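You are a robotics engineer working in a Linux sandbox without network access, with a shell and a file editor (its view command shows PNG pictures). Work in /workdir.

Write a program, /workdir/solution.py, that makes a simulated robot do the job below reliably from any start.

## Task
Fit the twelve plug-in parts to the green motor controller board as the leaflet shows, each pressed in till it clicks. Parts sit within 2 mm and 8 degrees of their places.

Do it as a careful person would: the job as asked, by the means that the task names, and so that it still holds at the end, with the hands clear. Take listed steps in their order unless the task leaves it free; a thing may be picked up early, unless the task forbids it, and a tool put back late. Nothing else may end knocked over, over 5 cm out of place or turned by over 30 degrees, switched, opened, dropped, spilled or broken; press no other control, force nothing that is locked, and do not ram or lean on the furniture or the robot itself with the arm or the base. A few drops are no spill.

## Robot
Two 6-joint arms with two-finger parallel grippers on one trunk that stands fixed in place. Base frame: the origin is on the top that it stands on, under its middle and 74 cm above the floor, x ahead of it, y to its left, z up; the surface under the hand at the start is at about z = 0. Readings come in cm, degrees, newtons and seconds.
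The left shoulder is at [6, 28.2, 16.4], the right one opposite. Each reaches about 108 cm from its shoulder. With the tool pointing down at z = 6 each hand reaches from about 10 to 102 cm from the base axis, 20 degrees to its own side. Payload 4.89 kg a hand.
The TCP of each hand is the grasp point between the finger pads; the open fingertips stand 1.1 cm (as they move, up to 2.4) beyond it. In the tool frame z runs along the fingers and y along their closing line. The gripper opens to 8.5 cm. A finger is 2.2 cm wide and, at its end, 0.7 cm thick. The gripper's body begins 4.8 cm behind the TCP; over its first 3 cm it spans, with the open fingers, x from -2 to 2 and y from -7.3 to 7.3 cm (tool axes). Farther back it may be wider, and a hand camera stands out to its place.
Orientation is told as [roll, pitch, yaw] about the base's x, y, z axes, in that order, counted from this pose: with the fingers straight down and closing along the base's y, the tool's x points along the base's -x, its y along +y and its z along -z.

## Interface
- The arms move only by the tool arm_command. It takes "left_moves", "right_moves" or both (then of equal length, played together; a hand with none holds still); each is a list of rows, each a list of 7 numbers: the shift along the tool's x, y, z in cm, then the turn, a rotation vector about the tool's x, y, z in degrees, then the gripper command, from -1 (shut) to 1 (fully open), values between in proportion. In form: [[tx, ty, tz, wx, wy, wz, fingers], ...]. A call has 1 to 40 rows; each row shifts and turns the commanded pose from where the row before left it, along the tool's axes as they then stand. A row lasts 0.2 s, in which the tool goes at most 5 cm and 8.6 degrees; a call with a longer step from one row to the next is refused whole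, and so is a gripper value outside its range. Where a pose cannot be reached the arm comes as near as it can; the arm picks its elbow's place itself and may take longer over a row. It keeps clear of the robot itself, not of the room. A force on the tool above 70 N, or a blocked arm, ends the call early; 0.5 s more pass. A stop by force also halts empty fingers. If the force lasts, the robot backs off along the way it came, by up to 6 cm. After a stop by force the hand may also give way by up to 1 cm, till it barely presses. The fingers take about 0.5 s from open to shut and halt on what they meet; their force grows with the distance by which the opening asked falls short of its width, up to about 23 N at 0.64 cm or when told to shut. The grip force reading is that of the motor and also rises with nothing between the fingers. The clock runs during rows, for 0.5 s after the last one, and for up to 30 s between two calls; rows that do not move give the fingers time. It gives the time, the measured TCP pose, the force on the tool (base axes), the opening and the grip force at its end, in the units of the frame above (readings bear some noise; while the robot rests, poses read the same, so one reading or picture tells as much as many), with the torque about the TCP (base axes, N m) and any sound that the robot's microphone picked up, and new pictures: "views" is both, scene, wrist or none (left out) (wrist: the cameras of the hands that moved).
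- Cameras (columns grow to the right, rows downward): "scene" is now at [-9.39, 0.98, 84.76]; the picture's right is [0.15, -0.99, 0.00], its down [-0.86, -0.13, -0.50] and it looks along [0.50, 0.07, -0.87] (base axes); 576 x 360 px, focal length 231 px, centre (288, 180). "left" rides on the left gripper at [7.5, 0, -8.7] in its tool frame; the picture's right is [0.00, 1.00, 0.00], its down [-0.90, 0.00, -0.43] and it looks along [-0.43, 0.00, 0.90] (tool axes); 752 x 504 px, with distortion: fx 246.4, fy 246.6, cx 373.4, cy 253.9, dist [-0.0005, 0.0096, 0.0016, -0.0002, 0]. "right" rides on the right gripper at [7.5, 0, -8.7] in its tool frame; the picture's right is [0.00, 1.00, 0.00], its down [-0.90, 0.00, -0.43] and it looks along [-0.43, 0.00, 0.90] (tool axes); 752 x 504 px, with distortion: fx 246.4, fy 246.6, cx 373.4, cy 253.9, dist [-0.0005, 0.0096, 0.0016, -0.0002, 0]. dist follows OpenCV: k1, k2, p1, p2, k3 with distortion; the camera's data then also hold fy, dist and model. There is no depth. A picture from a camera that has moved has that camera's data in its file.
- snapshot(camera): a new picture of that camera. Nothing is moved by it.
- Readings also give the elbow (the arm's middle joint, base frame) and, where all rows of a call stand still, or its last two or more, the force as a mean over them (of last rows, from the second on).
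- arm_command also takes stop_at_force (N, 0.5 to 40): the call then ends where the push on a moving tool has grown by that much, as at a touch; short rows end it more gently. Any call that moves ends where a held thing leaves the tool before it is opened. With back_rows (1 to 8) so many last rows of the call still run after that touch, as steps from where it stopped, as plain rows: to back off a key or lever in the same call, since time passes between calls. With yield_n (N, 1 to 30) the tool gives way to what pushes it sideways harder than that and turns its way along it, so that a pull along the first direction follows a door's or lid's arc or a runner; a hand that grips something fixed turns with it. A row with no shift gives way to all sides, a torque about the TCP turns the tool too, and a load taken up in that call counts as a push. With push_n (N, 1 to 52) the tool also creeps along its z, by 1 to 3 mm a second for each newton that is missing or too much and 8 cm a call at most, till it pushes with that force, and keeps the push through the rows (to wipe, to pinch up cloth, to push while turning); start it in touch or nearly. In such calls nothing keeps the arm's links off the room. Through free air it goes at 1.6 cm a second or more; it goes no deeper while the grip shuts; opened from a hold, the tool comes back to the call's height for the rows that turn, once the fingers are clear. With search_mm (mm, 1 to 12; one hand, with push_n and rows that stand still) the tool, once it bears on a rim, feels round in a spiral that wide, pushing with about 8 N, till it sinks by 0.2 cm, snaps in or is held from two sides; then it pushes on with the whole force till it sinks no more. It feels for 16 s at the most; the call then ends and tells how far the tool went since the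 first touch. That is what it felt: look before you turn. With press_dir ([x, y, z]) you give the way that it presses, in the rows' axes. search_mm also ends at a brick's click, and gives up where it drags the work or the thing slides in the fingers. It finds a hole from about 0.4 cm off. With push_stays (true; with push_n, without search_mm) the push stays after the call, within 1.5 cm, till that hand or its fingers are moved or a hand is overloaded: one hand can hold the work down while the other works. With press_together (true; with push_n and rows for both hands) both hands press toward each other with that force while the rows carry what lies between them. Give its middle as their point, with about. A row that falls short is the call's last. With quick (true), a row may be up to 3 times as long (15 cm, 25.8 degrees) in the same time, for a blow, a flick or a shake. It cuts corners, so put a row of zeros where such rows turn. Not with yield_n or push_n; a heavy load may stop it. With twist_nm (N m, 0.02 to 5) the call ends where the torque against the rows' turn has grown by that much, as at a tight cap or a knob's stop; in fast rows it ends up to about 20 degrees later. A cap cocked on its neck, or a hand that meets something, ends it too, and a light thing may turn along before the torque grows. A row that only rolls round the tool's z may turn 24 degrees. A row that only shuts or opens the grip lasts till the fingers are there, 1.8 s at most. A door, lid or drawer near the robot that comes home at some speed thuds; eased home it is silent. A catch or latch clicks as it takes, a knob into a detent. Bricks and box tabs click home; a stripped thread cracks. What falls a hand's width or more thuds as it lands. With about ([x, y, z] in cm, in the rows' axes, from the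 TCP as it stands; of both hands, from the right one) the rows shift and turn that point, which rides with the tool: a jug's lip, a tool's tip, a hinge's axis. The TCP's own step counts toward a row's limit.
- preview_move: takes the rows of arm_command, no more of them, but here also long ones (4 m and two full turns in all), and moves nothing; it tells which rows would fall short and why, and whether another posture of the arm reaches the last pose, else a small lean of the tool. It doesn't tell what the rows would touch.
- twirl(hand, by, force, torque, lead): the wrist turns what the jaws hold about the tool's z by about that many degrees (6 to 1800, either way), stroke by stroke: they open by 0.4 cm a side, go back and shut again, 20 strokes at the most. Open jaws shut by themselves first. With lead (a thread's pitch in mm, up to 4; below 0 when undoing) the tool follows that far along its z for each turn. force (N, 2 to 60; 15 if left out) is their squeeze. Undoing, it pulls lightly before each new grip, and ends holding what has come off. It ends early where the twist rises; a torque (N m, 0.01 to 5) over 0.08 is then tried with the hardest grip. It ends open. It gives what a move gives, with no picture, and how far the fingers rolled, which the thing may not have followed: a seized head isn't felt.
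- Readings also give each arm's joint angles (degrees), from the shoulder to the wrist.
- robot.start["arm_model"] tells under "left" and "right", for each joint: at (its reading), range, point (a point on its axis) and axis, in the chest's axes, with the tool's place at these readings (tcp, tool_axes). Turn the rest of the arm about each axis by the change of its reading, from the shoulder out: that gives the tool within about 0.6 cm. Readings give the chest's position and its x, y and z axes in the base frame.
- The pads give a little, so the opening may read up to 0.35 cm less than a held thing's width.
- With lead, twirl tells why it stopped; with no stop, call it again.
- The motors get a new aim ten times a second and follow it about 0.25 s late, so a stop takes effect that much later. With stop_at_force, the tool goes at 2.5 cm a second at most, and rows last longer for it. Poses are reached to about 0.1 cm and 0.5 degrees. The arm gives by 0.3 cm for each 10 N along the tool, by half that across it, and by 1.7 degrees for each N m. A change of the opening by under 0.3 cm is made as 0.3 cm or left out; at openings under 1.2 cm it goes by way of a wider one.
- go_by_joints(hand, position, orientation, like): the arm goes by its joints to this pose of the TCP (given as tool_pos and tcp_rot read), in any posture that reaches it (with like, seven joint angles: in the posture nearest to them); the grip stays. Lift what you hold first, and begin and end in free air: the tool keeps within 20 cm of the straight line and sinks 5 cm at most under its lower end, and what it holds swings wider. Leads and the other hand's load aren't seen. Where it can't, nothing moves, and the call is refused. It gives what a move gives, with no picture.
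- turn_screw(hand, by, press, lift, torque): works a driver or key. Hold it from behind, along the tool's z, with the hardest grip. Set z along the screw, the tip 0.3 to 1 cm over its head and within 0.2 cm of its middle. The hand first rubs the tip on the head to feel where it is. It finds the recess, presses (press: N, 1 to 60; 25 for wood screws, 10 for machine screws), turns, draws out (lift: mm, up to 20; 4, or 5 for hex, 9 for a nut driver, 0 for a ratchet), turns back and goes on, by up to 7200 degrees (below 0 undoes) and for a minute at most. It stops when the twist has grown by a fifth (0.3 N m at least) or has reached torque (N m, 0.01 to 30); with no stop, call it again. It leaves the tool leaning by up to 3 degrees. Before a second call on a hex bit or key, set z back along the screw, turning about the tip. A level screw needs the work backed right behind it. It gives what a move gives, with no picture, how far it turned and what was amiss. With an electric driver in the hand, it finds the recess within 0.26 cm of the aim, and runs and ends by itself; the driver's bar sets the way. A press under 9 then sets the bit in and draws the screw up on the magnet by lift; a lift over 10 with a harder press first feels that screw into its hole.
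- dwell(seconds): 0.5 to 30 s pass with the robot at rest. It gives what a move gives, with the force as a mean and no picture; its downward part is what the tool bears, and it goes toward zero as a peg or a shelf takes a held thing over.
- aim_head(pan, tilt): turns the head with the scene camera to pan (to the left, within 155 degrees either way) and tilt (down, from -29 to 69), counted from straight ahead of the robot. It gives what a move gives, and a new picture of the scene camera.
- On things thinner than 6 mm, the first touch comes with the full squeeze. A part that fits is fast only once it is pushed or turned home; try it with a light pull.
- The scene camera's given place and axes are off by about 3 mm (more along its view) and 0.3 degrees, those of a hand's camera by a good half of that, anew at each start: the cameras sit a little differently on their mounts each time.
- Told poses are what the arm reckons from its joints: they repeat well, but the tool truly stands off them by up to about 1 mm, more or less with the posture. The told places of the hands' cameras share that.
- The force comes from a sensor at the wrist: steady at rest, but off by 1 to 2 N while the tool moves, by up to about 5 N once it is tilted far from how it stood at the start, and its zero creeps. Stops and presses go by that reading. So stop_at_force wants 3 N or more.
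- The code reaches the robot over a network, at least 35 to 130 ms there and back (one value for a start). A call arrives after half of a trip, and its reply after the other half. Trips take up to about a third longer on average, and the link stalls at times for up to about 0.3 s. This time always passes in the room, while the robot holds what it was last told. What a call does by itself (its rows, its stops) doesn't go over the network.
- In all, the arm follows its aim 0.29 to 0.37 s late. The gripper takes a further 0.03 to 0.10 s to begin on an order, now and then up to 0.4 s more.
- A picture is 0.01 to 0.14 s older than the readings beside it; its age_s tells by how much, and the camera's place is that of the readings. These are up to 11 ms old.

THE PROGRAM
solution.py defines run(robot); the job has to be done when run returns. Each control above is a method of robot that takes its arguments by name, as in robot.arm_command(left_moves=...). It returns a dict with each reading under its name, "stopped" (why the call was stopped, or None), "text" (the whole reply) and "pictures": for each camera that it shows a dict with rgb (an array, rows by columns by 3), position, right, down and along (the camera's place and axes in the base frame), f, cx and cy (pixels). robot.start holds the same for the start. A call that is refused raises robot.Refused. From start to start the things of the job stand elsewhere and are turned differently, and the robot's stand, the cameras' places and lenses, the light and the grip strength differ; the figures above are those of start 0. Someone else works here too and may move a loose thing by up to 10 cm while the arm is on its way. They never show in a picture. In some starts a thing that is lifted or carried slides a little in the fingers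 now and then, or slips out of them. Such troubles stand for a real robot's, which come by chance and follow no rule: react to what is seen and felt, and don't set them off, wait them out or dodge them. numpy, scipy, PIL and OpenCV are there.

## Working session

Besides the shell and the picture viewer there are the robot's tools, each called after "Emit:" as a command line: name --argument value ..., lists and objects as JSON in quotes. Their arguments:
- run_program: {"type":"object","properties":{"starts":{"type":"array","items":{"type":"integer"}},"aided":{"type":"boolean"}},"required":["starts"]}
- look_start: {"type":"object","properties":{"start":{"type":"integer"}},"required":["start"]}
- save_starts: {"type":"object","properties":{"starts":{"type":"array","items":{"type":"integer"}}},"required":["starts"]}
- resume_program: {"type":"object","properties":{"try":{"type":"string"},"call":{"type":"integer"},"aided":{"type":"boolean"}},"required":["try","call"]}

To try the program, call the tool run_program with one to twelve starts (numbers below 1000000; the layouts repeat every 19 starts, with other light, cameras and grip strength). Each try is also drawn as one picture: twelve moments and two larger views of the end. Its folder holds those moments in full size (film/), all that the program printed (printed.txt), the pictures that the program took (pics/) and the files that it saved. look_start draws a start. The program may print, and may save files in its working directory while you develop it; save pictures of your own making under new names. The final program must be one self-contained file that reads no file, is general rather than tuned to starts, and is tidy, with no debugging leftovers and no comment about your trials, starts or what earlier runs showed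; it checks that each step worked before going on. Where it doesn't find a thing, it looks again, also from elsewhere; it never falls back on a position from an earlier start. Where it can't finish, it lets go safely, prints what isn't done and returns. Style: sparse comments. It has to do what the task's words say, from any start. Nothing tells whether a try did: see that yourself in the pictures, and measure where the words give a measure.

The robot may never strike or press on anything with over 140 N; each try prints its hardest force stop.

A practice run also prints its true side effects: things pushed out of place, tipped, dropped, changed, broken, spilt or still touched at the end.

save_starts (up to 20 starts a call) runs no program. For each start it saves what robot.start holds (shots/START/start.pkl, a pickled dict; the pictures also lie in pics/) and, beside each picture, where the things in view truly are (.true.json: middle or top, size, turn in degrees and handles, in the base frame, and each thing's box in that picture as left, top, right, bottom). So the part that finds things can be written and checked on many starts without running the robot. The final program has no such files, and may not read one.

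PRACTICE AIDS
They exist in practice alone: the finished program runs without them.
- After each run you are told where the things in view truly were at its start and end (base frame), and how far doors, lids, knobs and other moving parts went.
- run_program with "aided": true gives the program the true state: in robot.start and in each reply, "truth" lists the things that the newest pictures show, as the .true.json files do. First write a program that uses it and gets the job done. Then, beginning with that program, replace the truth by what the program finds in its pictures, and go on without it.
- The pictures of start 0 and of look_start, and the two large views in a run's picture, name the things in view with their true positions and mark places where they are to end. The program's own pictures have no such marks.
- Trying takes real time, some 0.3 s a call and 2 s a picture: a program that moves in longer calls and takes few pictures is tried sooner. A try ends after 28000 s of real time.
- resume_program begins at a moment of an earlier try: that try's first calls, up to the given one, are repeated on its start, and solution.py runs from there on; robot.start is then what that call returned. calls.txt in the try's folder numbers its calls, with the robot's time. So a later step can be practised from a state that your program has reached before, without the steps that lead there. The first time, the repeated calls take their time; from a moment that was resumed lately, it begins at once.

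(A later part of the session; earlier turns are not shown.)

```bash
cd /workdir/dev; cat p0_geo.py p1_shape.py p2_view.py
```

```text
"""Fits the twelve plug-in parts to the motor controller board, in the leaflet's order.

Lengths are in cm, angles in degrees, poses are 4x4 matrices in the base frame.
"""
import contextlib
import copy
import functools
import itertools
import math
from collections import namedtuple

import cv2
import numpy as np
from scipy import ndimage
from scipy.spatial import ConvexHull
from scipy.spatial.transform import Rotation

# ---------------------------------------------------------------- poses

X, Y, Z = np.eye(3)
HANDS = ('left', 'right')
DOWN = np.diag([-1.0, 1.0, -1.0, 1.0])


def unit(v):
    return v / np.maximum(np.linalg.norm(v, axis=-1, keepdims=True), 1e-9)


def shift(x=0.0, y=0.0, z=0.0):
    T = np.eye(4)
    T[:3, 3] = x, y, z
    return T


def turn(axis, degrees=1.0):
    T = np.eye(4)
    T[:3, :3] = cv2.Rodrigues(np.radians(np.asarray(axis, float) * degrees))[0]
    return T


def frame(x, y, z, origin):
    T = np.eye(4)
    T[:3] = np.column_stack([x, y, z, origin])
    return T


def inv(T):
    return frame(*T[:3, :3], -T[:3, 3] @ T[:3, :3])


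def apply(T, points):
    return np.asarray(points, float) @ T[:3, :3].T + T[:3, 3]


def nudge(v):
    return shift(*v[:3]) @ turn(v[3:6])


def rotvec(T):
    return Rotation.from_matrix(T[:3, :3]).as_rotvec(degrees=True)


def gap(A, B, at=(0, 0, 0)):
    """Distance and angle between two poses."""
    return np.linalg.norm(apply(A, at) - apply(B, at)), np.linalg.norm(rotvec(inv(A) @ B))


def wrap(degrees):
    return (degrees + 180) % 360 - 180


def heading(v):
    return math.degrees(math.atan2(v[1], v[0]))


def angle_between(a, b):
    return math.degrees(math.acos(np.clip(a @ b, -1, 1)))


def tool_pose(position, yaw=0.0, pitch=0.0):
    return shift(*position) @ turn(Z, yaw) @ turn(Y, pitch) @ DOWN



def lattice(*axes):
    return np.stack(np.meshgrid(*axes, indexing='ij'), -1).reshape(-1, len(axes))
# ---------------------------------------------------------------- solid models


def block(width, depth, low, high, paint, x=0.0, y=0.0, cut=0.0):
    """An upright prism; cut takes off its two rear corners."""
    w, d = width / 2, depth / 2
    rear = [(w, d - cut), (w - cut, d), (cut - w, d), (-w, d - cut)] if cut else [(w, d), (-w, d)]
    return np.array([(-w, -d), (w, -d)] + rear) + (x, y), low, high, paint


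def disc(diameter, low, high, paint, x=0.0, y=0.0, sides=8):
    a = np.arange(sides) * 2 * np.pi / sides
    return np.column_stack([np.cos(a), np.sin(a)]) * diameter / 2 + (x, y), low, high, paint


class Shape:
    """A union of convex prisms with points along their edges."""

    def __init__(self, solids, spacing=0.12):
        self.solids = solids
        self.planes, corners, edges = [], [], []
        for index, (outline, low, high, _) in enumerate(solids):
            a = np.column_stack([outline, np.zeros(len(outline))])
            b = np.roll(a, -1, 0)
            normals = np.cross(unit(b - a), Z)
            self.planes.append((np.vstack([normals, Z, -Z]), np.r_[(normals * a).sum(1), high, -low]))
            corners += [a + low * Z, a + high * Z]
            for p, q, n, before in zip(a, b, normals, np.roll(normals, 1, 0)):
                for start, end, m in ((p + high * Z, q + high * Z, Z), (p + low * Z, q + low * Z, -Z),
                                      (p + low * Z, p + high * Z, before)):
                    count = round(np.linalg.norm(end - start) / spacing)
                    edges += [np.r_[start + (end - start) * (i + 0.5) / count, unit(end - start), n, m, index]
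                              for i in range(count)]
        edges = np.reshape(edges, (-1, 13))
        self.points, self.tangents, self.face_a, self.face_b = (edges[:, i:i + 3] for i in (0, 3, 6, 9))
        self.owner = edges[:, 12].astype(int)
        self.corners = np.vstack(corners)
        self.low, self.high = self.corners.min(0), self.corners.max(0)
        self.size, self.middle = self.high - self.low, (self.high + self.low) / 2

    def cast(self, origin, rays):
        """For each ray, how far along it the first solid lies, and which (-1 for none)."""
        depth, which = np.full(len(rays), np.inf), np.full(len(rays), -1)
        for index, (normals, offsets) in enumerate(self.planes):
            slope = normals @ rays.T + 1e-12
            t = (offsets - normals @ origin)[:, None] / slope
            enter = np.where(slope < 0, t, 0).max(0)
            hit = (enter < np.where(slope > 0, t, np.inf).min(0)) & (enter < depth)
            depth[hit], which[hit] = enter[hit], index
        return depth, which

    def visible_edges(self, eye):
        rays = self.points - eye
        a, b = (rays * self.face_a).sum(1) < 0, (rays * self.face_b).sum(1) < 0
        sharp = (self.face_a * self.face_b).sum(1) < 0.8
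        seen = np.flatnonzero((a != b) | (a & sharp))
        return seen[self.cast(eye, rays[seen])[0] > 0.999]

    def box(self, pose, pad=0.0):
        return pose @ shift(*self.middle), self.size / 2 + pad


def strikes(boxes, origin, rays, reach=np.inf):
    """Which rays meet any of the boxes, each given as (pose, half sizes), within reach times their length."""
    hit = np.zeros(len(rays), bool)
    for pose, half in boxes:
        start, slope = apply(inv(pose), origin)[:, None], pose[:3, :3].T @ rays.T + 1e-12
        a, b = (-half[:, None] - start) / slope, (half[:, None] - start) / slope
        hit |= np.maximum(np.minimum(a, b).max(0), 0) < np.minimum(np.maximum(a, b).min(0), reach)
    return hit


def finger_reach(opening):
    """How far the fingertips stand beyond the TCP."""
    return math.sqrt(32.5 - (opening / 2 - 0.6) ** 2) - 3.28


def gripper_outline(opening):
    tip = finger_reach(opening)
    return Shape([block(4.4, 30, -7.5, -5.0, 'hand')] + [solid for side in (-1, 1) for solid in (
        block(2.25, 0.75, tip - 3.8, tip + 0.05, 'hand', y=side * (opening / 2 + 0.43)),
        block(1.6, 1.2, tip - 4.5, tip - 0.4, 'hand', y=side * (opening / 2 + 1.0)),
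        block(4.4, 14, -7.5, tip - 4.5, 'hand', y=side * (opening / 2 + 7.0)))], spacing=3)
# ---------------------------------------------------------------- pictures


@functools.lru_cache(maxsize=4)
def ray_map(width, height, fx, fy, cx, cy, *dist):
    K = np.array([[fx, 0, cx], [0, fy, cy], [0, 0, 1.0]])
    pixels = lattice(np.arange(height), np.arange(width))[:, None, ::-1].astype(float)
    flat = cv2.undistortPoints(pixels, K, np.array(dist)).reshape(height, width, 2)
    return np.dstack([flat, np.ones((height, width))])


class View:
    """One picture of a hand camera, with where the camera and the tool stood."""

    def __init__(self, picture, tool, opening, mount):
        self.rgb = picture['rgb'].astype(np.float32)
        self.size = np.array(self.rgb.shape[1::-1])
        self.focal = np.array([picture['f'], picture.get('fy', picture['f'])])
        self.centre = np.array([picture['cx'], picture['cy']])
        self.dist = np.array(picture.get('dist', np.zeros(5)), float)
        self.lens = ray_map(*self.size, *self.focal, *self.centre, *self.dist)
        self.camera = frame(picture['right'], picture['down'], picture['along'], picture['position']) @ mount
        self.tool, self.gripper = tool, gripper_outline(opening)
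        self.classes = self.clear = None
        self.blockers = []

    @property
    def eye(self):
        return self.camera[:3, 3]

    def pixels(self, local):
        x, y = (local[:, :2] / np.maximum(local[:, 2:], 0.5)).T
        k1, k2, p1, p2, k3 = self.dist
        r = x * x + y * y
        s = 1 + r * (k1 + r * (k2 + r * k3))
        bent = np.column_stack([x * s + 2 * p1 * x * y + p2 * (r + 2 * x * x),
                                y * s + p1 * (r + 2 * y * y) + 2 * p2 * x * y])
        return bent * self.focal + self.centre

    def project(self, points):
        return self.pixels(apply(inv(self.camera), np.atleast_2d(points)))

    def at(self, image, pixels):
        u = np.clip(np.rint(pixels).astype(int), 0, self.size - 1)
        return image[u[..., 1], u[..., 0]]

    def rays(self, pixels):
        return self.at(self.lens, pixels) @ self.camera[:3, :3].T

    def on_plane(self, pixels, height):
        rays = self.rays(pixels)
        return self.eye + rays * ((height - self.eye[2]) / np.minimum(rays[:, 2:], -1e-3))

    def sees(self, points, border=3):
        """Which points lie in the picture, and neither behind the gripper nor in line with a blocker."""
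        points = np.atleast_2d(points)
        u = self.project(points)
        seen = ((u > border) & (u < self.size - 1 - border)).all(1) & ((points - self.eye) @ self.camera[:3, 2] > 1)
        seen &= ~strikes(self.blockers, self.eye, points - self.eye)
        local = inv(self.tool)
        eye = apply(local, self.eye)
        seen[seen] = self.gripper.cast(eye, apply(local, points[seen]) - eye)[0] > 0.995
        return seen


def sample(image, pixels):
    u = np.asarray(pixels, np.float32)
    return cv2.remap(image, u[..., 0], u[..., 1], cv2.INTER_CUBIC, borderMode=cv2.BORDER_REPLICATE)


EDGE_COLOURS = np.array([[0.25, 0.4, 0.2], [1.0, -1.0, 0.0], [0.35, 0.35, -0.7]], np.float32)


def find_edges(view, shape, local, reach):
    """Seeks the picture's edge across each visible edge point of a shape at the pose local (camera frame)."""
    index = shape.visible_edges(inv(local)[:3, 3])
    index = index[view.sees(apply(view.camera @ local, shape.points[index]), reach + 2)]
    if not len(index):
        return index, np.zeros((0, 2)), np.zeros((0, 2)), np.zeros(0)
    points = shape.points[index]
    u = view.pixels(apply(local, points))
    along = view.pixels(apply(local, points + 0.01 * shape.tangents[index])) - u
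    extent = np.minimum(np.linalg.norm(along, axis=1) * 100 * (local[2, 3] / view.focal[0]), 1)
    along = unit(along)
    across = along[:, ::-1] * (1, -1)
    steps = np.arange(-reach - 1, reach + 1.01, 0.5)
    line = u[:, None] + steps[:, None] * across[:, None]
    colours = sum(sample(view.rgb, line + s * along[:, None]) for s in (-1, 0, 1)) @ EDGE_COLOURS.T / 3
    slope = np.linalg.norm(colours[:, 2:] - colours[:, :-2], axis=2)
    inner = slope[:, 1:-1]
    peaks = inner * (inner >= slope[:, :-2]) * (inner >= slope[:, 2:])
    best = (peaks * np.exp(-(steps[2:-2] / reach) ** 2)).argmax(1)
    rows = np.arange(len(u))
    a, b, c = (slope[rows, best + k] for k in range(3))
    offset = steps[best + 2] + 0.5 * np.clip((c - a) / (2 * (2 * b - a - c) + 1e-6), -0.5, 0.5)
    strength = peaks[rows, best] ** 2
    return index, u + offset[:, None] * across, across, extent * strength / (strength + 7 ** 2)


def fit_edges(shape, views, place, sigma, reaches=(4, 3, 2, 2, 1.5), start=None):
    """Finds the values v (priors sigma) that lay the shape's edges on the pictures'.

    place(v, i) is the shape's pose in the camera frame of view i. Returns v and the share of edges that were met.
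    """
    sigma = np.asarray(sigma, float)
    v = np.zeros(len(sigma)) if start is None else np.array(start, float)
    support = 0.0
    for reach in reaches:
        found = [find_edges(view, shape, place(v, i), reach) for i, view in enumerate(views)]
        weight = np.concatenate([f[3] for f in found])
        if len(weight) < 10:
            return v, 0.0

        def misses(values):
            return np.concatenate([((view.pixels(apply(place(values, i), shape.points[f[0]])) - f[1]) * f[2]).sum(1)
                                   for i, (view, f) in enumerate(zip(views, found))])

        r = misses(v)
        J = np.column_stack([(misses(v + 1e-3 * e) - r) / 1e-3 for e in np.eye(len(v))])
        step = np.zeros(len(v))
        for _ in range(5):
            w = weight / (1 + ((r + J @ step) / (0.25 * reach)) ** 2) ** 2
            step = -np.linalg.solve(J.T @ (J * w[:, None]) + np.diag(sigma ** -2), J.T @ (w * r) + v / sigma ** 2)
        v = v + step
        support = float(np.mean(weight * np.exp(-((r + J @ step) / 0.7) ** 2)))
    return v, support


# ---------------------------------------------------------------- colours

# Colours are log(R/G) and log(B/G), counted from those of the mat nearby. NEUTRAL is where grey lies then.
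NEUTRAL = np.array([0.11, 0.065], np.float32)
GREY_AND_WARM = np.column_stack([unit(NEUTRAL), unit(NEUTRAL)[::-1] * (1, -1)])
HUES = {'red': 1, 'pink': 22, 'purple': 61, 'blue': 118, 'green': -141, 'screen': -98, 'yellow': -82, 'orange': -50}
CLASSES = ['mat', 'shade', 'pale', 'dim', 'black', *HUES]
BACKDROP = ['pale', 'dim', 'black', 'green']
MAT, SHADE, PALE, DIM, BLACK = range(5)
HUE_CLASS = 5 + np.abs(wrap(np.arange(361)[:, None] - np.array(list(HUES.values())))).argmin(1)


def votes(paint):
    """How much each class of pixel speaks for this paint."""
    if paint in HUES:
        return [-1, -1, -0.4, -0.4, -0.4] + [max(-0.7, 1 - abs(wrap(hue - HUES[paint])) / 25) for hue in HUES.values()]
    plain = {'black': [-1, -0.3, -0.6, 0.4, 1], 'label': [0, 0.3, 1, 1, 0]}.get(paint, [-0.8, -0.1, 1, 0.7, -0.3])
    return plain + [-0.7] * len(HUES)


def classify(view, hidden):
    """Sorts the view's pixels into CLASSES, and marks as clear those with neither the gripper nor hidden rays."""
    r, g, b = np.moveaxis(np.log(cv2.GaussianBlur(view.rgb, (0, 0), 0.7) + 6), 2, 0)
    colour = np.dstack([r - g, b - g, (r + 2 * g + b) / 4])
    small = cv2.resize(colour, tuple(view.size // 4), interpolation=cv2.INTER_AREA)
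    pixels = 4 * lattice(*map(np.arange, small.shape[:2]))[:, ::-1] + 2
    table = view.on_plane(pixels, 0)
    clear = (view.sees(table, -2) & ~hidden(view.rays(pixels))).reshape(small.shape[:2])
    near = clear & (np.linalg.norm((table - view.eye)[:, :2], axis=1) < 15 + view.eye[2]).reshape(clear.shape)

    def likeness(tint, spread):
        offset = (small[..., :2] - tint) @ GREY_AND_WARM
        return np.exp(-0.5 * ((offset[..., 0] / spread) ** 2 + (offset[..., 1] / (spread + 0.025)) ** 2))

    mean = np.array([-0.13, -0.1, 0.0])
    for spread in (0.08, 0.05, 0.03, 0.02, 0.02, 0.02):
        weight = (near + 1e-4) * likeness(mean[:2], spread) + 1e-12
        mean = (small * weight[..., None]).sum((0, 1)) / weight.sum()
    weight = likeness(mean[:2], 0.02) * (small[..., 2] > mean[2] - 1.2) * (clear + 0.05)
    total = cv2.GaussianBlur(np.dstack([small * weight[..., None], weight]).astype(np.float32), (0, 0), 6)
    mat = (total[..., :3] + 0.02 * mean) / (total[..., 3:] + 0.02)
    mat[..., :2] -= ((mat - mean)[..., :2] @ GREY_AND_WARM[:, :1]) * GREY_AND_WARM[:, 0] * 0.6
    colour -= cv2.resize(mat.astype(np.float32), tuple(view.size))

    light, chroma = colour[..., 2], colour[..., :2] - NEUTRAL
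    greyness = colour[..., :2] @ NEUTRAL / (NEUTRAL @ NEUTRAL)
    strength, hue = cv2.cartToPolar(chroma[..., 0], chroma[..., 1], angleInDegrees=True)
    view.classes = np.select([strength > 0.28 + 0.1 * np.clip(-light - 0.5, 0, 1), light < -0.8,
                              (greyness > 0.45) & (light < -0.45), greyness > 0.45, light < -0.3],
                             [HUE_CLASS[hue.astype(int)], BLACK, DIM, PALE, SHADE], MAT).astype(np.uint8)
    view.clear = cv2.resize(clear.astype(np.uint8), tuple(view.size), interpolation=cv2.INTER_NEAREST) > 0
```

```bash
cd /workdir/dev; cat p3_kin.py p4_rig.py p5_parts.py
```

```text
# ---------------------------------------------------------------- the arms' geometry

SIDE = {'left': -1, 'right': 1}
SHOULDER_HEIGHT, UPPER_ARM, FOREARM, WRIST_OFFSET, WRIST, HAND = 16.4, 42.5, 39.2, 13.4, 10.0, 24.2
JOINT_RANGE = np.array([[-170, 170], [-95, 112], [2, 164], [-66, 273], [20, 160], [-175, 175]])


def arm_base(hand):
    return np.array([6.0, -42.0 * SIDE[hand], 0.0])


def arm_axes(hand, q1):
    a = SIDE[hand] * q1
    zero = np.zeros_like(a)
    return np.stack([np.cos(a), np.sin(a), zero], -1), SIDE[hand] * np.stack([-np.sin(a), np.cos(a), zero], -1)


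def forward(hand, joints):
    """Tool poses and the arm's skeleton for rows of joint angles."""
    q = np.radians(np.atleast_2d(joints))
    ahead, inward = arm_axes(hand, q[:, 0])

    def leaning(a):
        return np.sin(a)[:, None] * ahead + np.cos(a)[:, None] * Z

    shoulder = arm_base(hand) + SHOULDER_HEIGHT * Z + 0 * ahead
    elbow = shoulder + UPPER_ARM * leaning(q[:, 1])
    wrist = elbow + FOREARM * leaning(q[:, 1] + q[:, 2])
    pitch = q[:, 1] + q[:, 2] - q[:, 3]
    link = leaning(pitch + np.pi / 2)
    z = np.cos(q[:, 4:5]) * inward - np.sin(q[:, 4:5]) * leaning(pitch)
    x = -np.cos(q[:, 5:]) * link - np.sin(SIDE[hand] * q[:, 5:]) * np.cross(z, link)
    T = np.tile(np.eye(4), (len(q), 1, 1))
    T[:, :3] = np.stack([x, np.cross(z, x), z, wrist + WRIST_OFFSET * inward + WRIST * link + HAND * z], -1)
    return T, (shoulder, elbow, wrist, inward, link)


def inverse(hand, poses):
    """Joint angles for tool poses; NaN where there are none."""
    T = np.asarray(poses).reshape(-1, 4, 4)
    x, z = T[:, :3, 0], T[:, :3, 2]
    w = T[:, :3, 3] - HAND * z - arm_base(hand) - SHOULDER_HEIGHT * Z
    with np.errstate(invalid='ignore'):
        q1 = SIDE[hand] * np.arctan2(w[:, 1], w[:, 0]) - np.arcsin(WRIST_OFFSET / np.hypot(w[:, 0], w[:, 1]))
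        ahead, inward = arm_axes(hand, q1)
        link = unit(np.cross(z, inward)) * SIDE[hand]
        w = w - WRIST * link
        out, up = (w * ahead).sum(1), w[:, 2]
        q3 = np.arccos((out ** 2 + up ** 2 - UPPER_ARM ** 2 - FOREARM ** 2) / (2 * UPPER_ARM * FOREARM))
        q2 = np.arctan2(out, up) - np.arctan2(FOREARM * np.sin(q3), UPPER_ARM + FOREARM * np.cos(q3))
        q4 = q2 + q3 - np.arctan2(-link[:, 2], (link * ahead).sum(1))
        q5 = np.arccos((z * inward).sum(1))
        q6 = SIDE[hand] * np.arctan2(-(x * np.cross(z, link)).sum(1), -(x * link).sum(1))
    return np.degrees(np.column_stack([q1, q2, q3, q4, q5, q6]))


def links(hand, joints):
    """The arm as capsules (start, end, radius), padded as the robot pads itself; the first four are its root."""
    T, (shoulder, elbow, wrist, inward, link) = forward(hand, joints)

    def tool(*p):
        return T[:, :3, :3] @ np.array(p, float) + T[:, :3, 3]

    neck = wrist + WRIST_OFFSET * inward
    capsules = [(shoulder - 16 * Z, shoulder - 15 * Z, 7.2), (shoulder - 14 * Z, shoulder, 6.2),
                (shoulder, shoulder + 14.4 * inward, 6.2), (shoulder + 13.8 * inward, elbow + 13.8 * inward, 3.8),
                (elbow + inward, elbow + 15.8 * inward, 6.5), (elbow + 0.7 * inward, wrist + 0.7 * inward, 4.8),
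                (wrist + 4.7 * inward, wrist + 10.6 * inward, 8.7), (neck - 2.9 * link, neck + WRIST * link, 5.8),
                (tool(0, 0, -27.3), tool(0, 0, -8), 6.0), (tool(8, 0, -9.9), tool(0, 0, -12), 3.7),
                (tool(-3.5, 0, -8), tool(-3.5, 0, -10), 4.2), (tool(0, -4.8, -4), tool(0, 4.8, -4), 4.6),
                (tool(0, 0, -4), tool(0, 0, 1.5), 3.8)]
    return (np.stack([c[0] for c in capsules], 1), np.stack([c[1] for c in capsules], 1),
            np.array([c[2] for c in capsules]))


HEAD_POST = (np.array([[[0, 0, 0], [1.7, 0, 5.0]]]), np.array([[[0, 0, 1], [-18, 0, 84.0]]]), np.array([3.6, -0.5]))


def capsule_gap(first, second):
    p, d = first[0][:, :, None], (first[1] - first[0])[:, :, None]
    q, e = second[0][:, None], (second[1] - second[0])[:, None]
    dd, ee, de, dr, er = ((a * b).sum(-1) for a, b in ((d, d), (e, e), (d, e), (d, p - q), (e, p - q)))
    s = np.clip((de * er - dr * ee) / (dd * ee - de * de + 1e-6), 0, 1)
    t = np.clip((de * s + er) / ee, 0, 1)
    s = np.clip((de * t - dr) / dd, 0, 1)
    apart = np.linalg.norm(p - q + s[..., None] * d - t[..., None] * e, axis=-1)
    return (apart - first[2][:, None] - second[2]).min((1, 2))


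def body_room(hand, joints, other_joints):
    """How clear the arm stays of the robot itself; negative also where a joint would pass its end."""
    joints = np.atleast_2d(joints)
    a, b, r = links(hand, joints)
    room = np.minimum(capsule_gap((a[:, 6:], b[:, 6:], r[6:]), (a[:, :4], b[:, :4], r[:4])),
                      capsule_gap((a, b, r), HEAD_POST))
    if other_joints is not None:
        room = np.minimum(room, capsule_gap((a, b, r), links(other(hand), other_joints)))
    slack = np.minimum(joints - JOINT_RANGE[:, 0], JOINT_RANGE[:, 1] - joints).min(1)
    return np.nan_to_num(np.minimum(room, slack - 1.5), nan=-99)


def other(hand):
    return HANDS[hand == 'left']


def hand_balls(opening):
    """The hand as balls (x, y, z, radius) in the tool frame."""
    tip, half, knuckle = finger_reach(opening), opening / 2, 4.0 + 0.27 * opening
    balls = [(x, half + y, tip - z, 0) for x in (-1.1, 0, 1.1) for y in (0, 0.75) for z in (0, 0.8, 1.8, 3)]
    for x in (-0.8, 0.8):
        balls += [(x, half + 1.6, tip - 4.7, 1.3), (x, (half + 1.9 + knuckle) / 2, tip / 2 - 5.4, 1.4),
                  (x, knuckle, -6.5, 1.5)]
    balls += [(0, 2, -6.8, 2.4), (-3.2, 0.6, -9.2, 2.1)]
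    balls += [(x, -y, z, r) for x, y, z, r in balls]
    balls += [(8, 0, -9.8, 2.1), (5.3, 0, -11, 1.5), (0, 0, -11, 4.3), (0, 0, -15, 4.6), (0, 0, -20, 5),
              (0, 0, -25, 5.5)]
    return np.array(balls)


def place_balls(hand, poses, joints, balls):
    """Centres and radii of the balls of the hand, and of some for the wrist and forearm, at each pose."""
    _, (_, elbow, wrist, inward, _) = forward(hand, joints)
    arm = [wrist + k * inward for k in (0, 7, 13)] + [wrist + k * (elbow - wrist) for k in (0.2, 0.4, 0.6)]
    centres = np.concatenate([balls[:, :3] @ poses[:, :3, :3].transpose(0, 2, 1) + poses[:, None, :3, 3],
                              np.stack(arm, 1)], 1)
    return np.nan_to_num(centres), np.r_[balls[:, 3], [6.5] * len(arm)]


def box_rooms(centres, radii, boxes):
    """For each pose and box, how clear the balls stay of it."""
    rooms = []
    for pose, half in boxes:
        outside = np.abs((centres - pose[:3, 3]) @ pose[:3, :3]) - half
        distance = np.linalg.norm(np.maximum(outside, 0), axis=2) + np.minimum(outside.max(2), 0)
        rooms.append((distance - radii).min(1))
    return np.column_stack(rooms)


def line(A, B, step=1.5, angle=8.0):
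    """Poses from A (left out) to B along a straight line."""
    distance, degrees = gap(A, B)
    count = max(1, math.ceil(distance / step), math.ceil(degrees / angle))
    spin = rotvec(inv(A) @ B)
    return [shift(*(B - A)[:3, 3] * i / count) @ A @ turn(spin, i / count) for i in range(1, count + 1)]


def swing(hand, A, B):
    """Poses from A (left out) to B with the joints turning evenly and the height changing evenly."""
    qa, qb = inverse(hand, [A, B])
    if np.isnan(qa + qb).any():
        return line(A, B)
    count = max(1, math.ceil(np.abs(qb - qa).max() / 7), math.ceil(gap(A, B)[0] / 3))
    share = np.arange(1, count + 1) / count
    poses = forward(hand, qa + share[:, None] * (qb - qa))[0]
    poses[:, 2, 3] = A[2, 3] + share * (B[2, 3] - A[2, 3])
    return list(poses)

# ---------------------------------------------------------------- the robot

OPEN = 8.5


class Trouble(Exception):
    """A step did not work; the part is to be looked for afresh."""


class Rig:
    """Moves the arms by absolute poses and keeps the newest readings."""

    def __init__(self, robot):
        self.robot = robot
        self.state = robot.start
        self.aim = {hand: self.tool(hand) for hand in HANDS}
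        self.asked = {hand: OPEN for hand in HANDS}
        self.mount = {hand: np.eye(4) for hand in HANDS}
        self.tare = {hand: np.zeros(3) for hand in HANDS}
        self.heard = ''

    def tool(self, hand):
        T = shift(*self.state[hand + '_tool_pos'])
        T[:3, :3] = Rotation.from_euler('xyz', self.state[hand + '_tcp_rot'], degrees=True).as_matrix()
        return T @ DOWN

    def joints(self, hand):
        return np.delete(self.state[hand + '_joint angles'], 2)

    def opening(self, hand):
        return self.state[hand + '_width']

    def force(self, hand):
        return np.array(self.state[hand + '_wrist_force'])

    def note(self, reply):
        self.state = reply
        self.heard += str(reply.get('heard', ''))

    def row(self, hand, A, B):
        step = inv(A) @ B
        return [*step[:3, 3].tolist(), *rotvec(step).tolist(), 2 * self.asked[hand] / OPEN - 1]

    def allows(self, hand, poses):
        """Whether the robot itself finds all these poses in reach, one after the other."""
        keep = np.unique(np.linspace(0, len(poses) - 1, min(len(poses), 40)).round().astype(int))
        poses = [self.aim[hand]] + [poses[i] for i in keep]
        try:
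            reply = self.robot.preview_move(**{hand + '_moves': [self.row(hand, *p) for p in zip(poses, poses[1:])]})
        except self.robot.Refused:
            return False
        return 'fall short' not in reply['text']

    def follow(self, hand, poses, **options):
        """Leads the tool through the poses. Returns why it stopped early, or None."""
        steps = [self.aim[hand]]
        for pose in poses:
            steps += line(steps[-1], pose, 4.8, 8.4)
        for i in range(0, len(steps) - 1, 40):
            chunk = steps[i:i + 41]
            rows = [self.row(hand, *pair) for pair in zip(chunk, chunk[1:])]
            try:
                self.note(self.robot.arm_command(**{hand + '_moves': rows}, **options))
            except self.robot.Refused as refusal:
                return f'refused: {refusal}'
            self.aim[hand] = chunk[-1]
            why = self.state['stopped'] or ('out of reach' if 'out of reach' in self.state['text'] else None)
            if why or 'push_n' in options:
                self.aim[hand] = self.tool(hand)
                return why
        return None

    def move(self, hand, poses, **options):
        why = self.follow(hand, poses, **options)
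        if why:
            raise Trouble(f'the {hand} arm stopped: {why[:110]}')

    def rest(self, hand):
        """Lets the arm come to rest in free air, and draws the reckoned aim toward where it stands."""
        self.note(self.robot.dwell(seconds=0.5))
        self.tare[hand] = self.force(hand)
        aim, now = self.aim[hand], self.tool(hand)
        share = 1.0 if gap(aim, now)[0] > 0.25 else 0.6
        self.aim[hand] = shift(*(now - aim)[:3, 3] * share) @ aim @ turn(rotvec(inv(aim) @ now), share)

    def home_in(self, hand, pose, within=0.07):
        for _ in range(4):
            self.move(hand, [pose])
            self.rest(hand)
            distance, angle = gap(self.tool(hand), pose, (0, 0, 2.5))
            if distance < within and angle < 0.55:
                break

    def feel(self, hand, way, force, step=0.08):
        """Moves along the way (base axes) till the push has grown by the force. Returns whether it has."""
        why = self.follow(hand, line(self.aim[hand], shift(*way) @ self.aim[hand], step), stop_at_force=force)
        if why and 'force' not in why:
            raise Trouble(f'the {hand} arm stopped: {why[:110]}')
        return why is not None

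    def press(self, hand, force, **options):
        """Presses straight down. Returns whether something clicked."""
        self.heard = ''
        why = self.follow(hand, [self.aim[hand]] * 8, push_n=force, press_dir=(-self.aim[hand][2, :3]).tolist(), **options)
        print('   press:', why, self.force(hand), self.heard)  # dev
        return self.clicked()

    def tug(self, hand):
        """Draws the tool up in small steps. Returns whether what it grips holds it back."""
        start = self.tool(hand)[2, 3]
        for _ in range(14):
            self.move(hand, [shift(z=0.15) @ self.aim[hand]])
            self.note(self.robot.dwell(seconds=0.5))
            print('   tug', (self.force(hand) - self.tare[hand]).round(1), round(self.tool(hand)[2, 3] - start, 2))  # dev
            if (self.force(hand) - self.tare[hand])[2] < -8:
                return True
            if self.tool(hand)[2, 3] > start + 0.7:
                break
        return False

    def clicked(self):
        return 'snap' in self.heard or 'click' in self.heard

    def fingers(self, hand, opening):
        self.asked[hand] = float(np.clip(opening, 0, OPEN))
        if self.follow(hand, [self.aim[hand]] * 3):
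            self.follow(hand, [self.aim[hand]] * 3)

    def look(self, hand):
        self.rest(hand)
        picture = self.robot.snapshot(camera=hand)['pictures'][hand]
        view = View(picture, self.tool(hand), self.opening(hand), self.mount[hand])
        view.source = self.robot.count, hand, {k: v for k, v in picture.items() if k != 'rgb'}, view.tool, self.opening(hand), self.mount[hand]  # dev
        return view


# ---------------------------------------------------------------- the board and its parts

PCB, RIM, SEAT, PLUG = 2.19, 2.98, 2.4, 0.66
BOARD = Shape([
    block(23, 15, PCB - 0.16, PCB, 'board'),
    *[block(width, 1.44, PCB, RIM, 'socket', x, 5.6, 0.43) for x, width in ((-7.8, 3.39), (-3, 2.62), (1, 1.85))],
    *[block(1.82, 1.56, PCB, RIM, 'socket', x, 5.6) for x in (5.2, 9)],
    *[block(2.83, 2.02, PCB, RIM, 'socket', x, 0.8) for x in (4.6, 9)],
    *[block(2.22, 0.87, PCB, RIM, 'socket', x, y, 0.31) for x in (-9, -5) for y in (1.45, 0.15)],
    block(0.74, 4.43, PCB, RIM, 'socket', -1.34, 0.6), block(0.74, 3.63, PCB, RIM, 'socket', 0.46, 1.0),
    block(6.42, 0.74, PCB, RIM, 'socket', -5.6, -3.35), block(4.34, 0.74, PCB, RIM, 'socket', -6.56, -5.75),
    block(1.41, 1.41, PCB, 2.89, 'socket', 3.4, -4.8), disc(0.6, 2.89, 4.3, 'socket', 3.4, -4.8, 12)], spacing=0.2)
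SOCKETS = [Shape([solid]) for solid in BOARD.solids[1:]]


def terminal(poles, paint):
    width = 0.76 * poles + 0.16
    places = 0.76 * (np.arange(poles) - (poles - 1) / 2)
    return [block(width, 1.39, PLUG, 2.08, paint), block(width - 0.24, 0.98, 0, PLUG, paint, cut=0.3),
            *[disc(0.5, 2.08, 2.09, 'metal', x, 0.1, 6) for x in places],
            *[block(0.5, 0.01, 0.95, 1.5, 'black', x, -0.7) for x in places]]


def fuse(paint):
    return [block(1.51, 1.29, PLUG, 2.18, paint), block(1.41, 1.13, 0, PLUG, paint),
            block(1.13, 0.86, 2.18, 2.19, 'label')]


RELAY = [block(2.8, 2.11, 0.96, 3.33, 'white'), block(2.8, 2.11, 0.63, 0.96, 'black'),
         block(2.4, 1.6, 0, 0.63, 'black')]
DRIVER = [block(2.1, 2.6, 0.7, 0.82, 'purple'), block(1.6, 1.21, 0.82, 2.12, 'purple'),
          block(0.92, 0.42, 0.82, 1.24, 'label', y=-1.06),
          *[block(1.8, 0.45, 0, 0.7, 'black', y=y) for y in (-0.65, 0.65)]]
PROCESSOR = [block(2.71, 5, 0.72, 0.82, 'blue'), block(1.8, 2.4, 0.82, 1.6, 'metal', y=0.8),
             block(0.9, 0.76, 0.82, 1.18, 'metal', y=-2.09), block(0.55, 0.55, 0.82, 0.92, 'black', y=-1),
             block(0.33, 4, 0, 0.72, 'black', -0.9), block(0.33, 3.2, 0, 0.72, 'black', 0.9, 0.4)]
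DISPLAY = [block(7.62, 3.62, 0.7, 0.8, 'red'), block(6.6, 2.46, 0.8, 1.68, 'black'),
           block(6.04, 1.74, 1.68, 1.69, 'screen'), block(0.42, 1.84, 0.8, 1.38, 'label', 3.5),
           block(6, 0.33, 0, 0.7, 'black', y=1.2), block(3.95, 0.33, 0, 0.7, 'black', -0.96, -1.2)]
KNOB = [disc(2.2, 0, 1.66, 'black', sides=24), disc(1.92, 1.66, 1.8, 'metal', sides=24)]


def resting_poses(solids, symmetry, tipping):
    """The ways in which a part lies still on the table unless tipped by that angle, upright first."""
    bulky = [Shape([solid]) for solid in solids if Shape([solid]).size.min() > 0.05]
    centre = np.average([s.middle for s in bulky], 0, [s.size.prod() for s in bulky])
    corners = np.vstack([s.corners for s in bulky])
    poses = []
    for plane in sorted(ConvexHull(corners).equations, key=lambda p: p[2]):
        down = plane[:3]
        x = unit(np.cross(X if abs(down[0]) < 0.9 else Y, down))
        pose = shift(z=-plane[3]) @ inv(frame(x, np.cross(x, down), -down, (0, 0, 0)))
        points, middle = apply(pose, corners), apply(pose, centre)
        margin = -(ConvexHull(points[points[:, 2] < 1e-3, :2]).equations @ np.r_[middle[:2], 1]).max()
        if heading((middle[2], margin)) > tipping and not any(
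                (rest @ twin)[2, :3] @ down < -0.99 for rest in poses for twin in symmetry):
            poses.append(pose)
    return poses


class Kind:
    """A kind of part. areas: the cm2 of each colour that it shows from above.

    holds: for fitting it, (closing axis, width there, where the fingertips' middle goes), best first.
    """

    def __init__(self, name, solids, areas, holds, twins=1, seat=SEAT):
        self.name, self.holds, self.seat = name, holds, seat
        self.shape = Shape(solids)
        self.votes = np.array([votes(solid[3]) for solid in solids])
        self.wary_votes = np.where(np.isin(CLASSES, BACKDROP), np.minimum(self.votes, 0), self.votes)
        self.areas = np.array([areas.get(name, 0) for name in ('pale', 'black', *HUES)])
        self.symmetry = [turn(Z, 360 * i / twins) for i in range(twins)]
        self.rests = resting_poses(solids, self.symmetry, 0.5)
        self.firm_ups = [(rest @ twin)[2, :3] for rest in resting_poses(solids, self.symmetry, 6)
                         for twin in self.symmetry]

    def alike(self, A, B):
        return min(gap(A, B @ twin)[1] for twin in self.symmetry) < 40


def plan_of_assembly():
    """The parts and their places on the board, in the leaflet's order."""
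    low = (0, 0, 0.85)
    grey = Kind('grey terminal block', terminal(2, 'grey'), {'pale': 4}, [(Y, 1.39, low), (X, 1.68, low)])
    orange = Kind('orange terminal block', terminal(3, 'orange'), {'orange': 6}, [(Y, 1.39, low), (X, 2.44, low)])
    green = Kind('green terminal block', terminal(4, 'green'), {'green': 7.5}, [(Y, 1.39, low)])
    yellow, pink = (Kind(paint + ' fuse', fuse(paint), {paint: 4.3}, [(Y, 1.29, low), (X, 1.51, low)], 2)
                    for paint in ('yellow', 'pink'))
    processor = Kind('processor module', PROCESSOR, {'blue': 8, 'pale': 6}, [(X, 1.8, (0, 0.35, 0.97))])
    driver = Kind('motor driver', DRIVER, {'purple': 6.5, 'pale': 0.5},
                  [(X, 1.6, (0, 0, 1.0)), (Y, 1.21, (0, 0, 1.4))])
    relay = Kind('relay', RELAY, {'pale': 9, 'black': 2}, [(Y, 2.11, (0, 0, 1.4))], 2)
    display = Kind('display module', DISPLAY, {'red': 8, 'screen': 10, 'black': 6, 'pale': 3},
                   [(Y, 2.46, (-0.35, 0, 0.97))])
    knob = Kind('knob', KNOB, {'pale': 3, 'black': 2.7}, [(Y, 2.2, (0, 0, 0.45))], 24, seat=3.0)
    return [(grey, 1, 5.6), (orange, -3, 5.6), (green, -7.8, 5.6), (yellow, 9, 5.6), (pink, 5.2, 5.6),
            (processor, -0.44, 0.6), (driver, -9, 0.8), (driver, -5, 0.8), (relay, 4.6, 0.8), (relay, 9, 0.8),
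            (display, -5.6, -4.55), (knob, 3.4, -4.8)]

# ---------------------------------------------------------------- finding a part's pose


def agreement(kind, views, pose, moves=np.zeros((1, 3)), wary=True):
    """The cm2 of colour that speak for the part at this pose shifted by each move, and the cm2 that are in view.

    wary: in front of the board or a leaflet, their own colours do not speak for it.
    """
    total, shown = np.zeros(len(moves)), 0.0
    centre, local = apply(pose, kind.shape.middle), inv(pose)
    table = np.array([kind.wary_votes if wary else kind.votes, kind.votes])
    for view in views:
        outline = view.project(apply(pose, kind.shape.corners))
        low, high = np.clip(outline.min(0), 0, view.size), np.clip(outline.max(0), 0, view.size)
        step = max(1, round(math.sqrt(np.prod(high - low) / 900)))
        pixels = lattice(*(np.arange(a // step * step, b, step) for a, b in zip(low, high)))
        rays = view.rays(pixels)
        depth, which = kind.shape.cast(apply(local, view.eye), rays @ local[:3, :3].T)
        hit = np.flatnonzero(which >= 0)
        hit = hit[view.sees(view.eye + rays[hit] * depth[hit, None])]
        if len(hit):
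            area = (step * depth[hit].mean() / view.focal[0]) ** 2 / np.linalg.norm(rays[hit].mean(0))
            moved = pixels[hit] + (view.project(centre + moves) - view.project(centre))[:, None]
            total += area * table[view.at(view.clear, moved).astype(int), which[hit], view.at(view.classes, moved)].sum(1)
            shown += area * len(hit)
    return total, shown


def share(kind, views, pose):
    total, shown = agreement(kind, views, pose, wary=False)
    return total[0] / max(shown, 0.5)


def spun(kind, pose, axis, degrees):
    """The pose turned about the part's middle."""
    centre = apply(pose, kind.shape.middle)
    return shift(*centre) @ turn(axis, degrees) @ shift(*-centre) @ pose


def best_shifts(kind, views, poses, moves):
    """Each pose with the move that suits it best, as (agreement, pose), best first."""
    found = []
    for pose in poses:
        total = agreement(kind, views, pose, moves)[0]
        found.append((total.max(), shift(*moves[total.argmax()]) @ pose))
    return sorted(found, key=lambda f: -f[0])


def flat_moves(reach, count):
    steps = np.linspace(-reach, reach, count)
    return lattice(steps, steps, [0.0])


def settle(kind, views, pose, sigma=(0.3, 0.3, 0.02, 0.3, 0.3, 6)):
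    """Lays the edges of a lying part on those in the views."""
    centre = shift(*apply(pose, kind.shape.middle))

    def moved(v):
        return centre @ nudge(v) @ inv(centre) @ pose

    v, support = fit_edges(kind.shape, views, lambda v, i: inv(views[i].camera @ shift(*v[6 + 3 * i:9 + 3 * i])) @ moved(v),
                           list(sigma) + [0.03] * 3 * len(views))
    return moved(v), support


def recognise(kind, views, point, height=0.0):
    """The pose of a part that lies near the point, and by how much it beats the best unlike pose."""
    poses = []
    for rest in kind.rests:
        pose = shift(*(point - apply(rest, kind.shape.middle))[:2], height) @ rest
        span = 360 // len(kind.symmetry) if abs(rest[2, 2]) > 0.99 else 360
        poses += [spun(kind, pose, Z, yaw) for yaw in range(0, span, 15)]
    rivals = []
    for _, pose in best_shifts(kind, views, poses, flat_moves(1.0, 11)):
        if len(rivals) < 6 and not any(kind.alike(pose, rival) for rival in rivals):
            rivals.append(pose)
    scored = []
    for pose in rivals:
        near = [spun(kind, pose, Z, yaw) for yaw in range(-12, 13, 4)]
        pose, support = settle(kind, views, best_shifts(kind, views, near, flat_moves(0.24, 7))[0][1])
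        total, shown = agreement(kind, views, pose)
        scored.append((total[0] + 1.5 * support * shown, pose))
    scored.sort(key=lambda s: -s[0])
    best, pose = scored[0]
    return pose, min([best - score for score, rival in scored if not kind.alike(pose, rival)], default=99.0)


def pose_in_hand(kind, view, expected):
    """The pose of a held part, as the camera of its hand shows it."""
    pivot = view.tool.copy()
    pivot[:3, 3] = apply(expected, kind.shape.middle)

    def moved(v):
        return pivot @ nudge(v) @ inv(pivot) @ expected

    v, support = fit_edges(kind.shape, [view], lambda v, _: inv(view.camera) @ moved(v), [0.12, 0.08, 0.06, 0.7, 2, 0.7])
    print('  held', v.round(2), round(support, 2))  # dev
    return moved(v)


def fit_outline(kind, views, masks, centre, scenery):
    """The pose near the centre, lying any way up, in which the part fills the masks best, and how well it does.

    scenery(eye, rays) tells how far along each ray other things hide the part.
    """
    sights, radius = [], np.linalg.norm(kind.shape.size) / 2 + 0.8
    for view, mask in zip(views, masks):
        depth = (centre - view.eye) @ view.camera[:3, 2]
        grid = flat_moves(1.2 * radius * view.focal[0] / depth, 41)[:, :2]
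        pixels = view.project(centre) + grid[np.hypot(*grid.T) <= grid.max()]
        pixels = pixels[view.sees(view.eye + view.rays(pixels) * depth)]
        rays = view.rays(pixels)
        gains = np.where(view.at(mask, pixels), 1 + 0.5 * kind.votes[:, view.at(view.classes, pixels)], -1)
        sights.append((view.eye, rays, scenery(view.eye, rays), gains))

    def gathered(pose):
        local, found = inv(pose), []
        for eye, rays, limit, gains in sights:
            depth, which = kind.shape.cast(apply(local, eye), rays @ local[:3, :3].T)
            hit = np.flatnonzero(depth < limit)
            found.append(gains[which[hit], hit])
        return np.concatenate(found)

    def best(poses, count):
        return sorted(poses, key=lambda pose: -gathered(pose).sum())[:count]

    random = np.random.default_rng(0)
    poses = [frame(*R, centre) for R in Rotation.random(600, random).as_matrix()]
    poses = [pose @ shift(*-kind.shape.middle) for pose in poses]
    for count, size in ((24, 1.0), (16, 1.0), (12, 0.7), (8, 0.7), (6, 0.5), (4, 0.4), (3, 0.3), (2, 0.2), (1, 0.1)):
        poses = best(poses, count)
        for i, pose in enumerate(poses):
            score = gathered(pose).sum()
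            for v in size * random.normal(size=(12 + 120 // count, 6)) * (random.random((12 + 120 // count, 6)) < 0.5):
                trial = shift(*0.3 * v[:3]) @ spun(kind, poses[i], v[3:], 14)
                if (total := gathered(trial).sum()) > score:
                    score, poses[i] = total, trial
    gains = gathered(poses[0])
    return poses[0], gains.sum() / max(len(gains), 1)


def level(kind, pose, up):
    """The pose tipped till the part's direction up points up, and lowered to the table."""
    now = pose[:3, :3] @ up
    pose = spun(kind, pose, unit(np.cross(now, Z)), angle_between(now, Z))
    return shift(z=-apply(pose, kind.shape.corners)[:, 2].min()) @ pose
```

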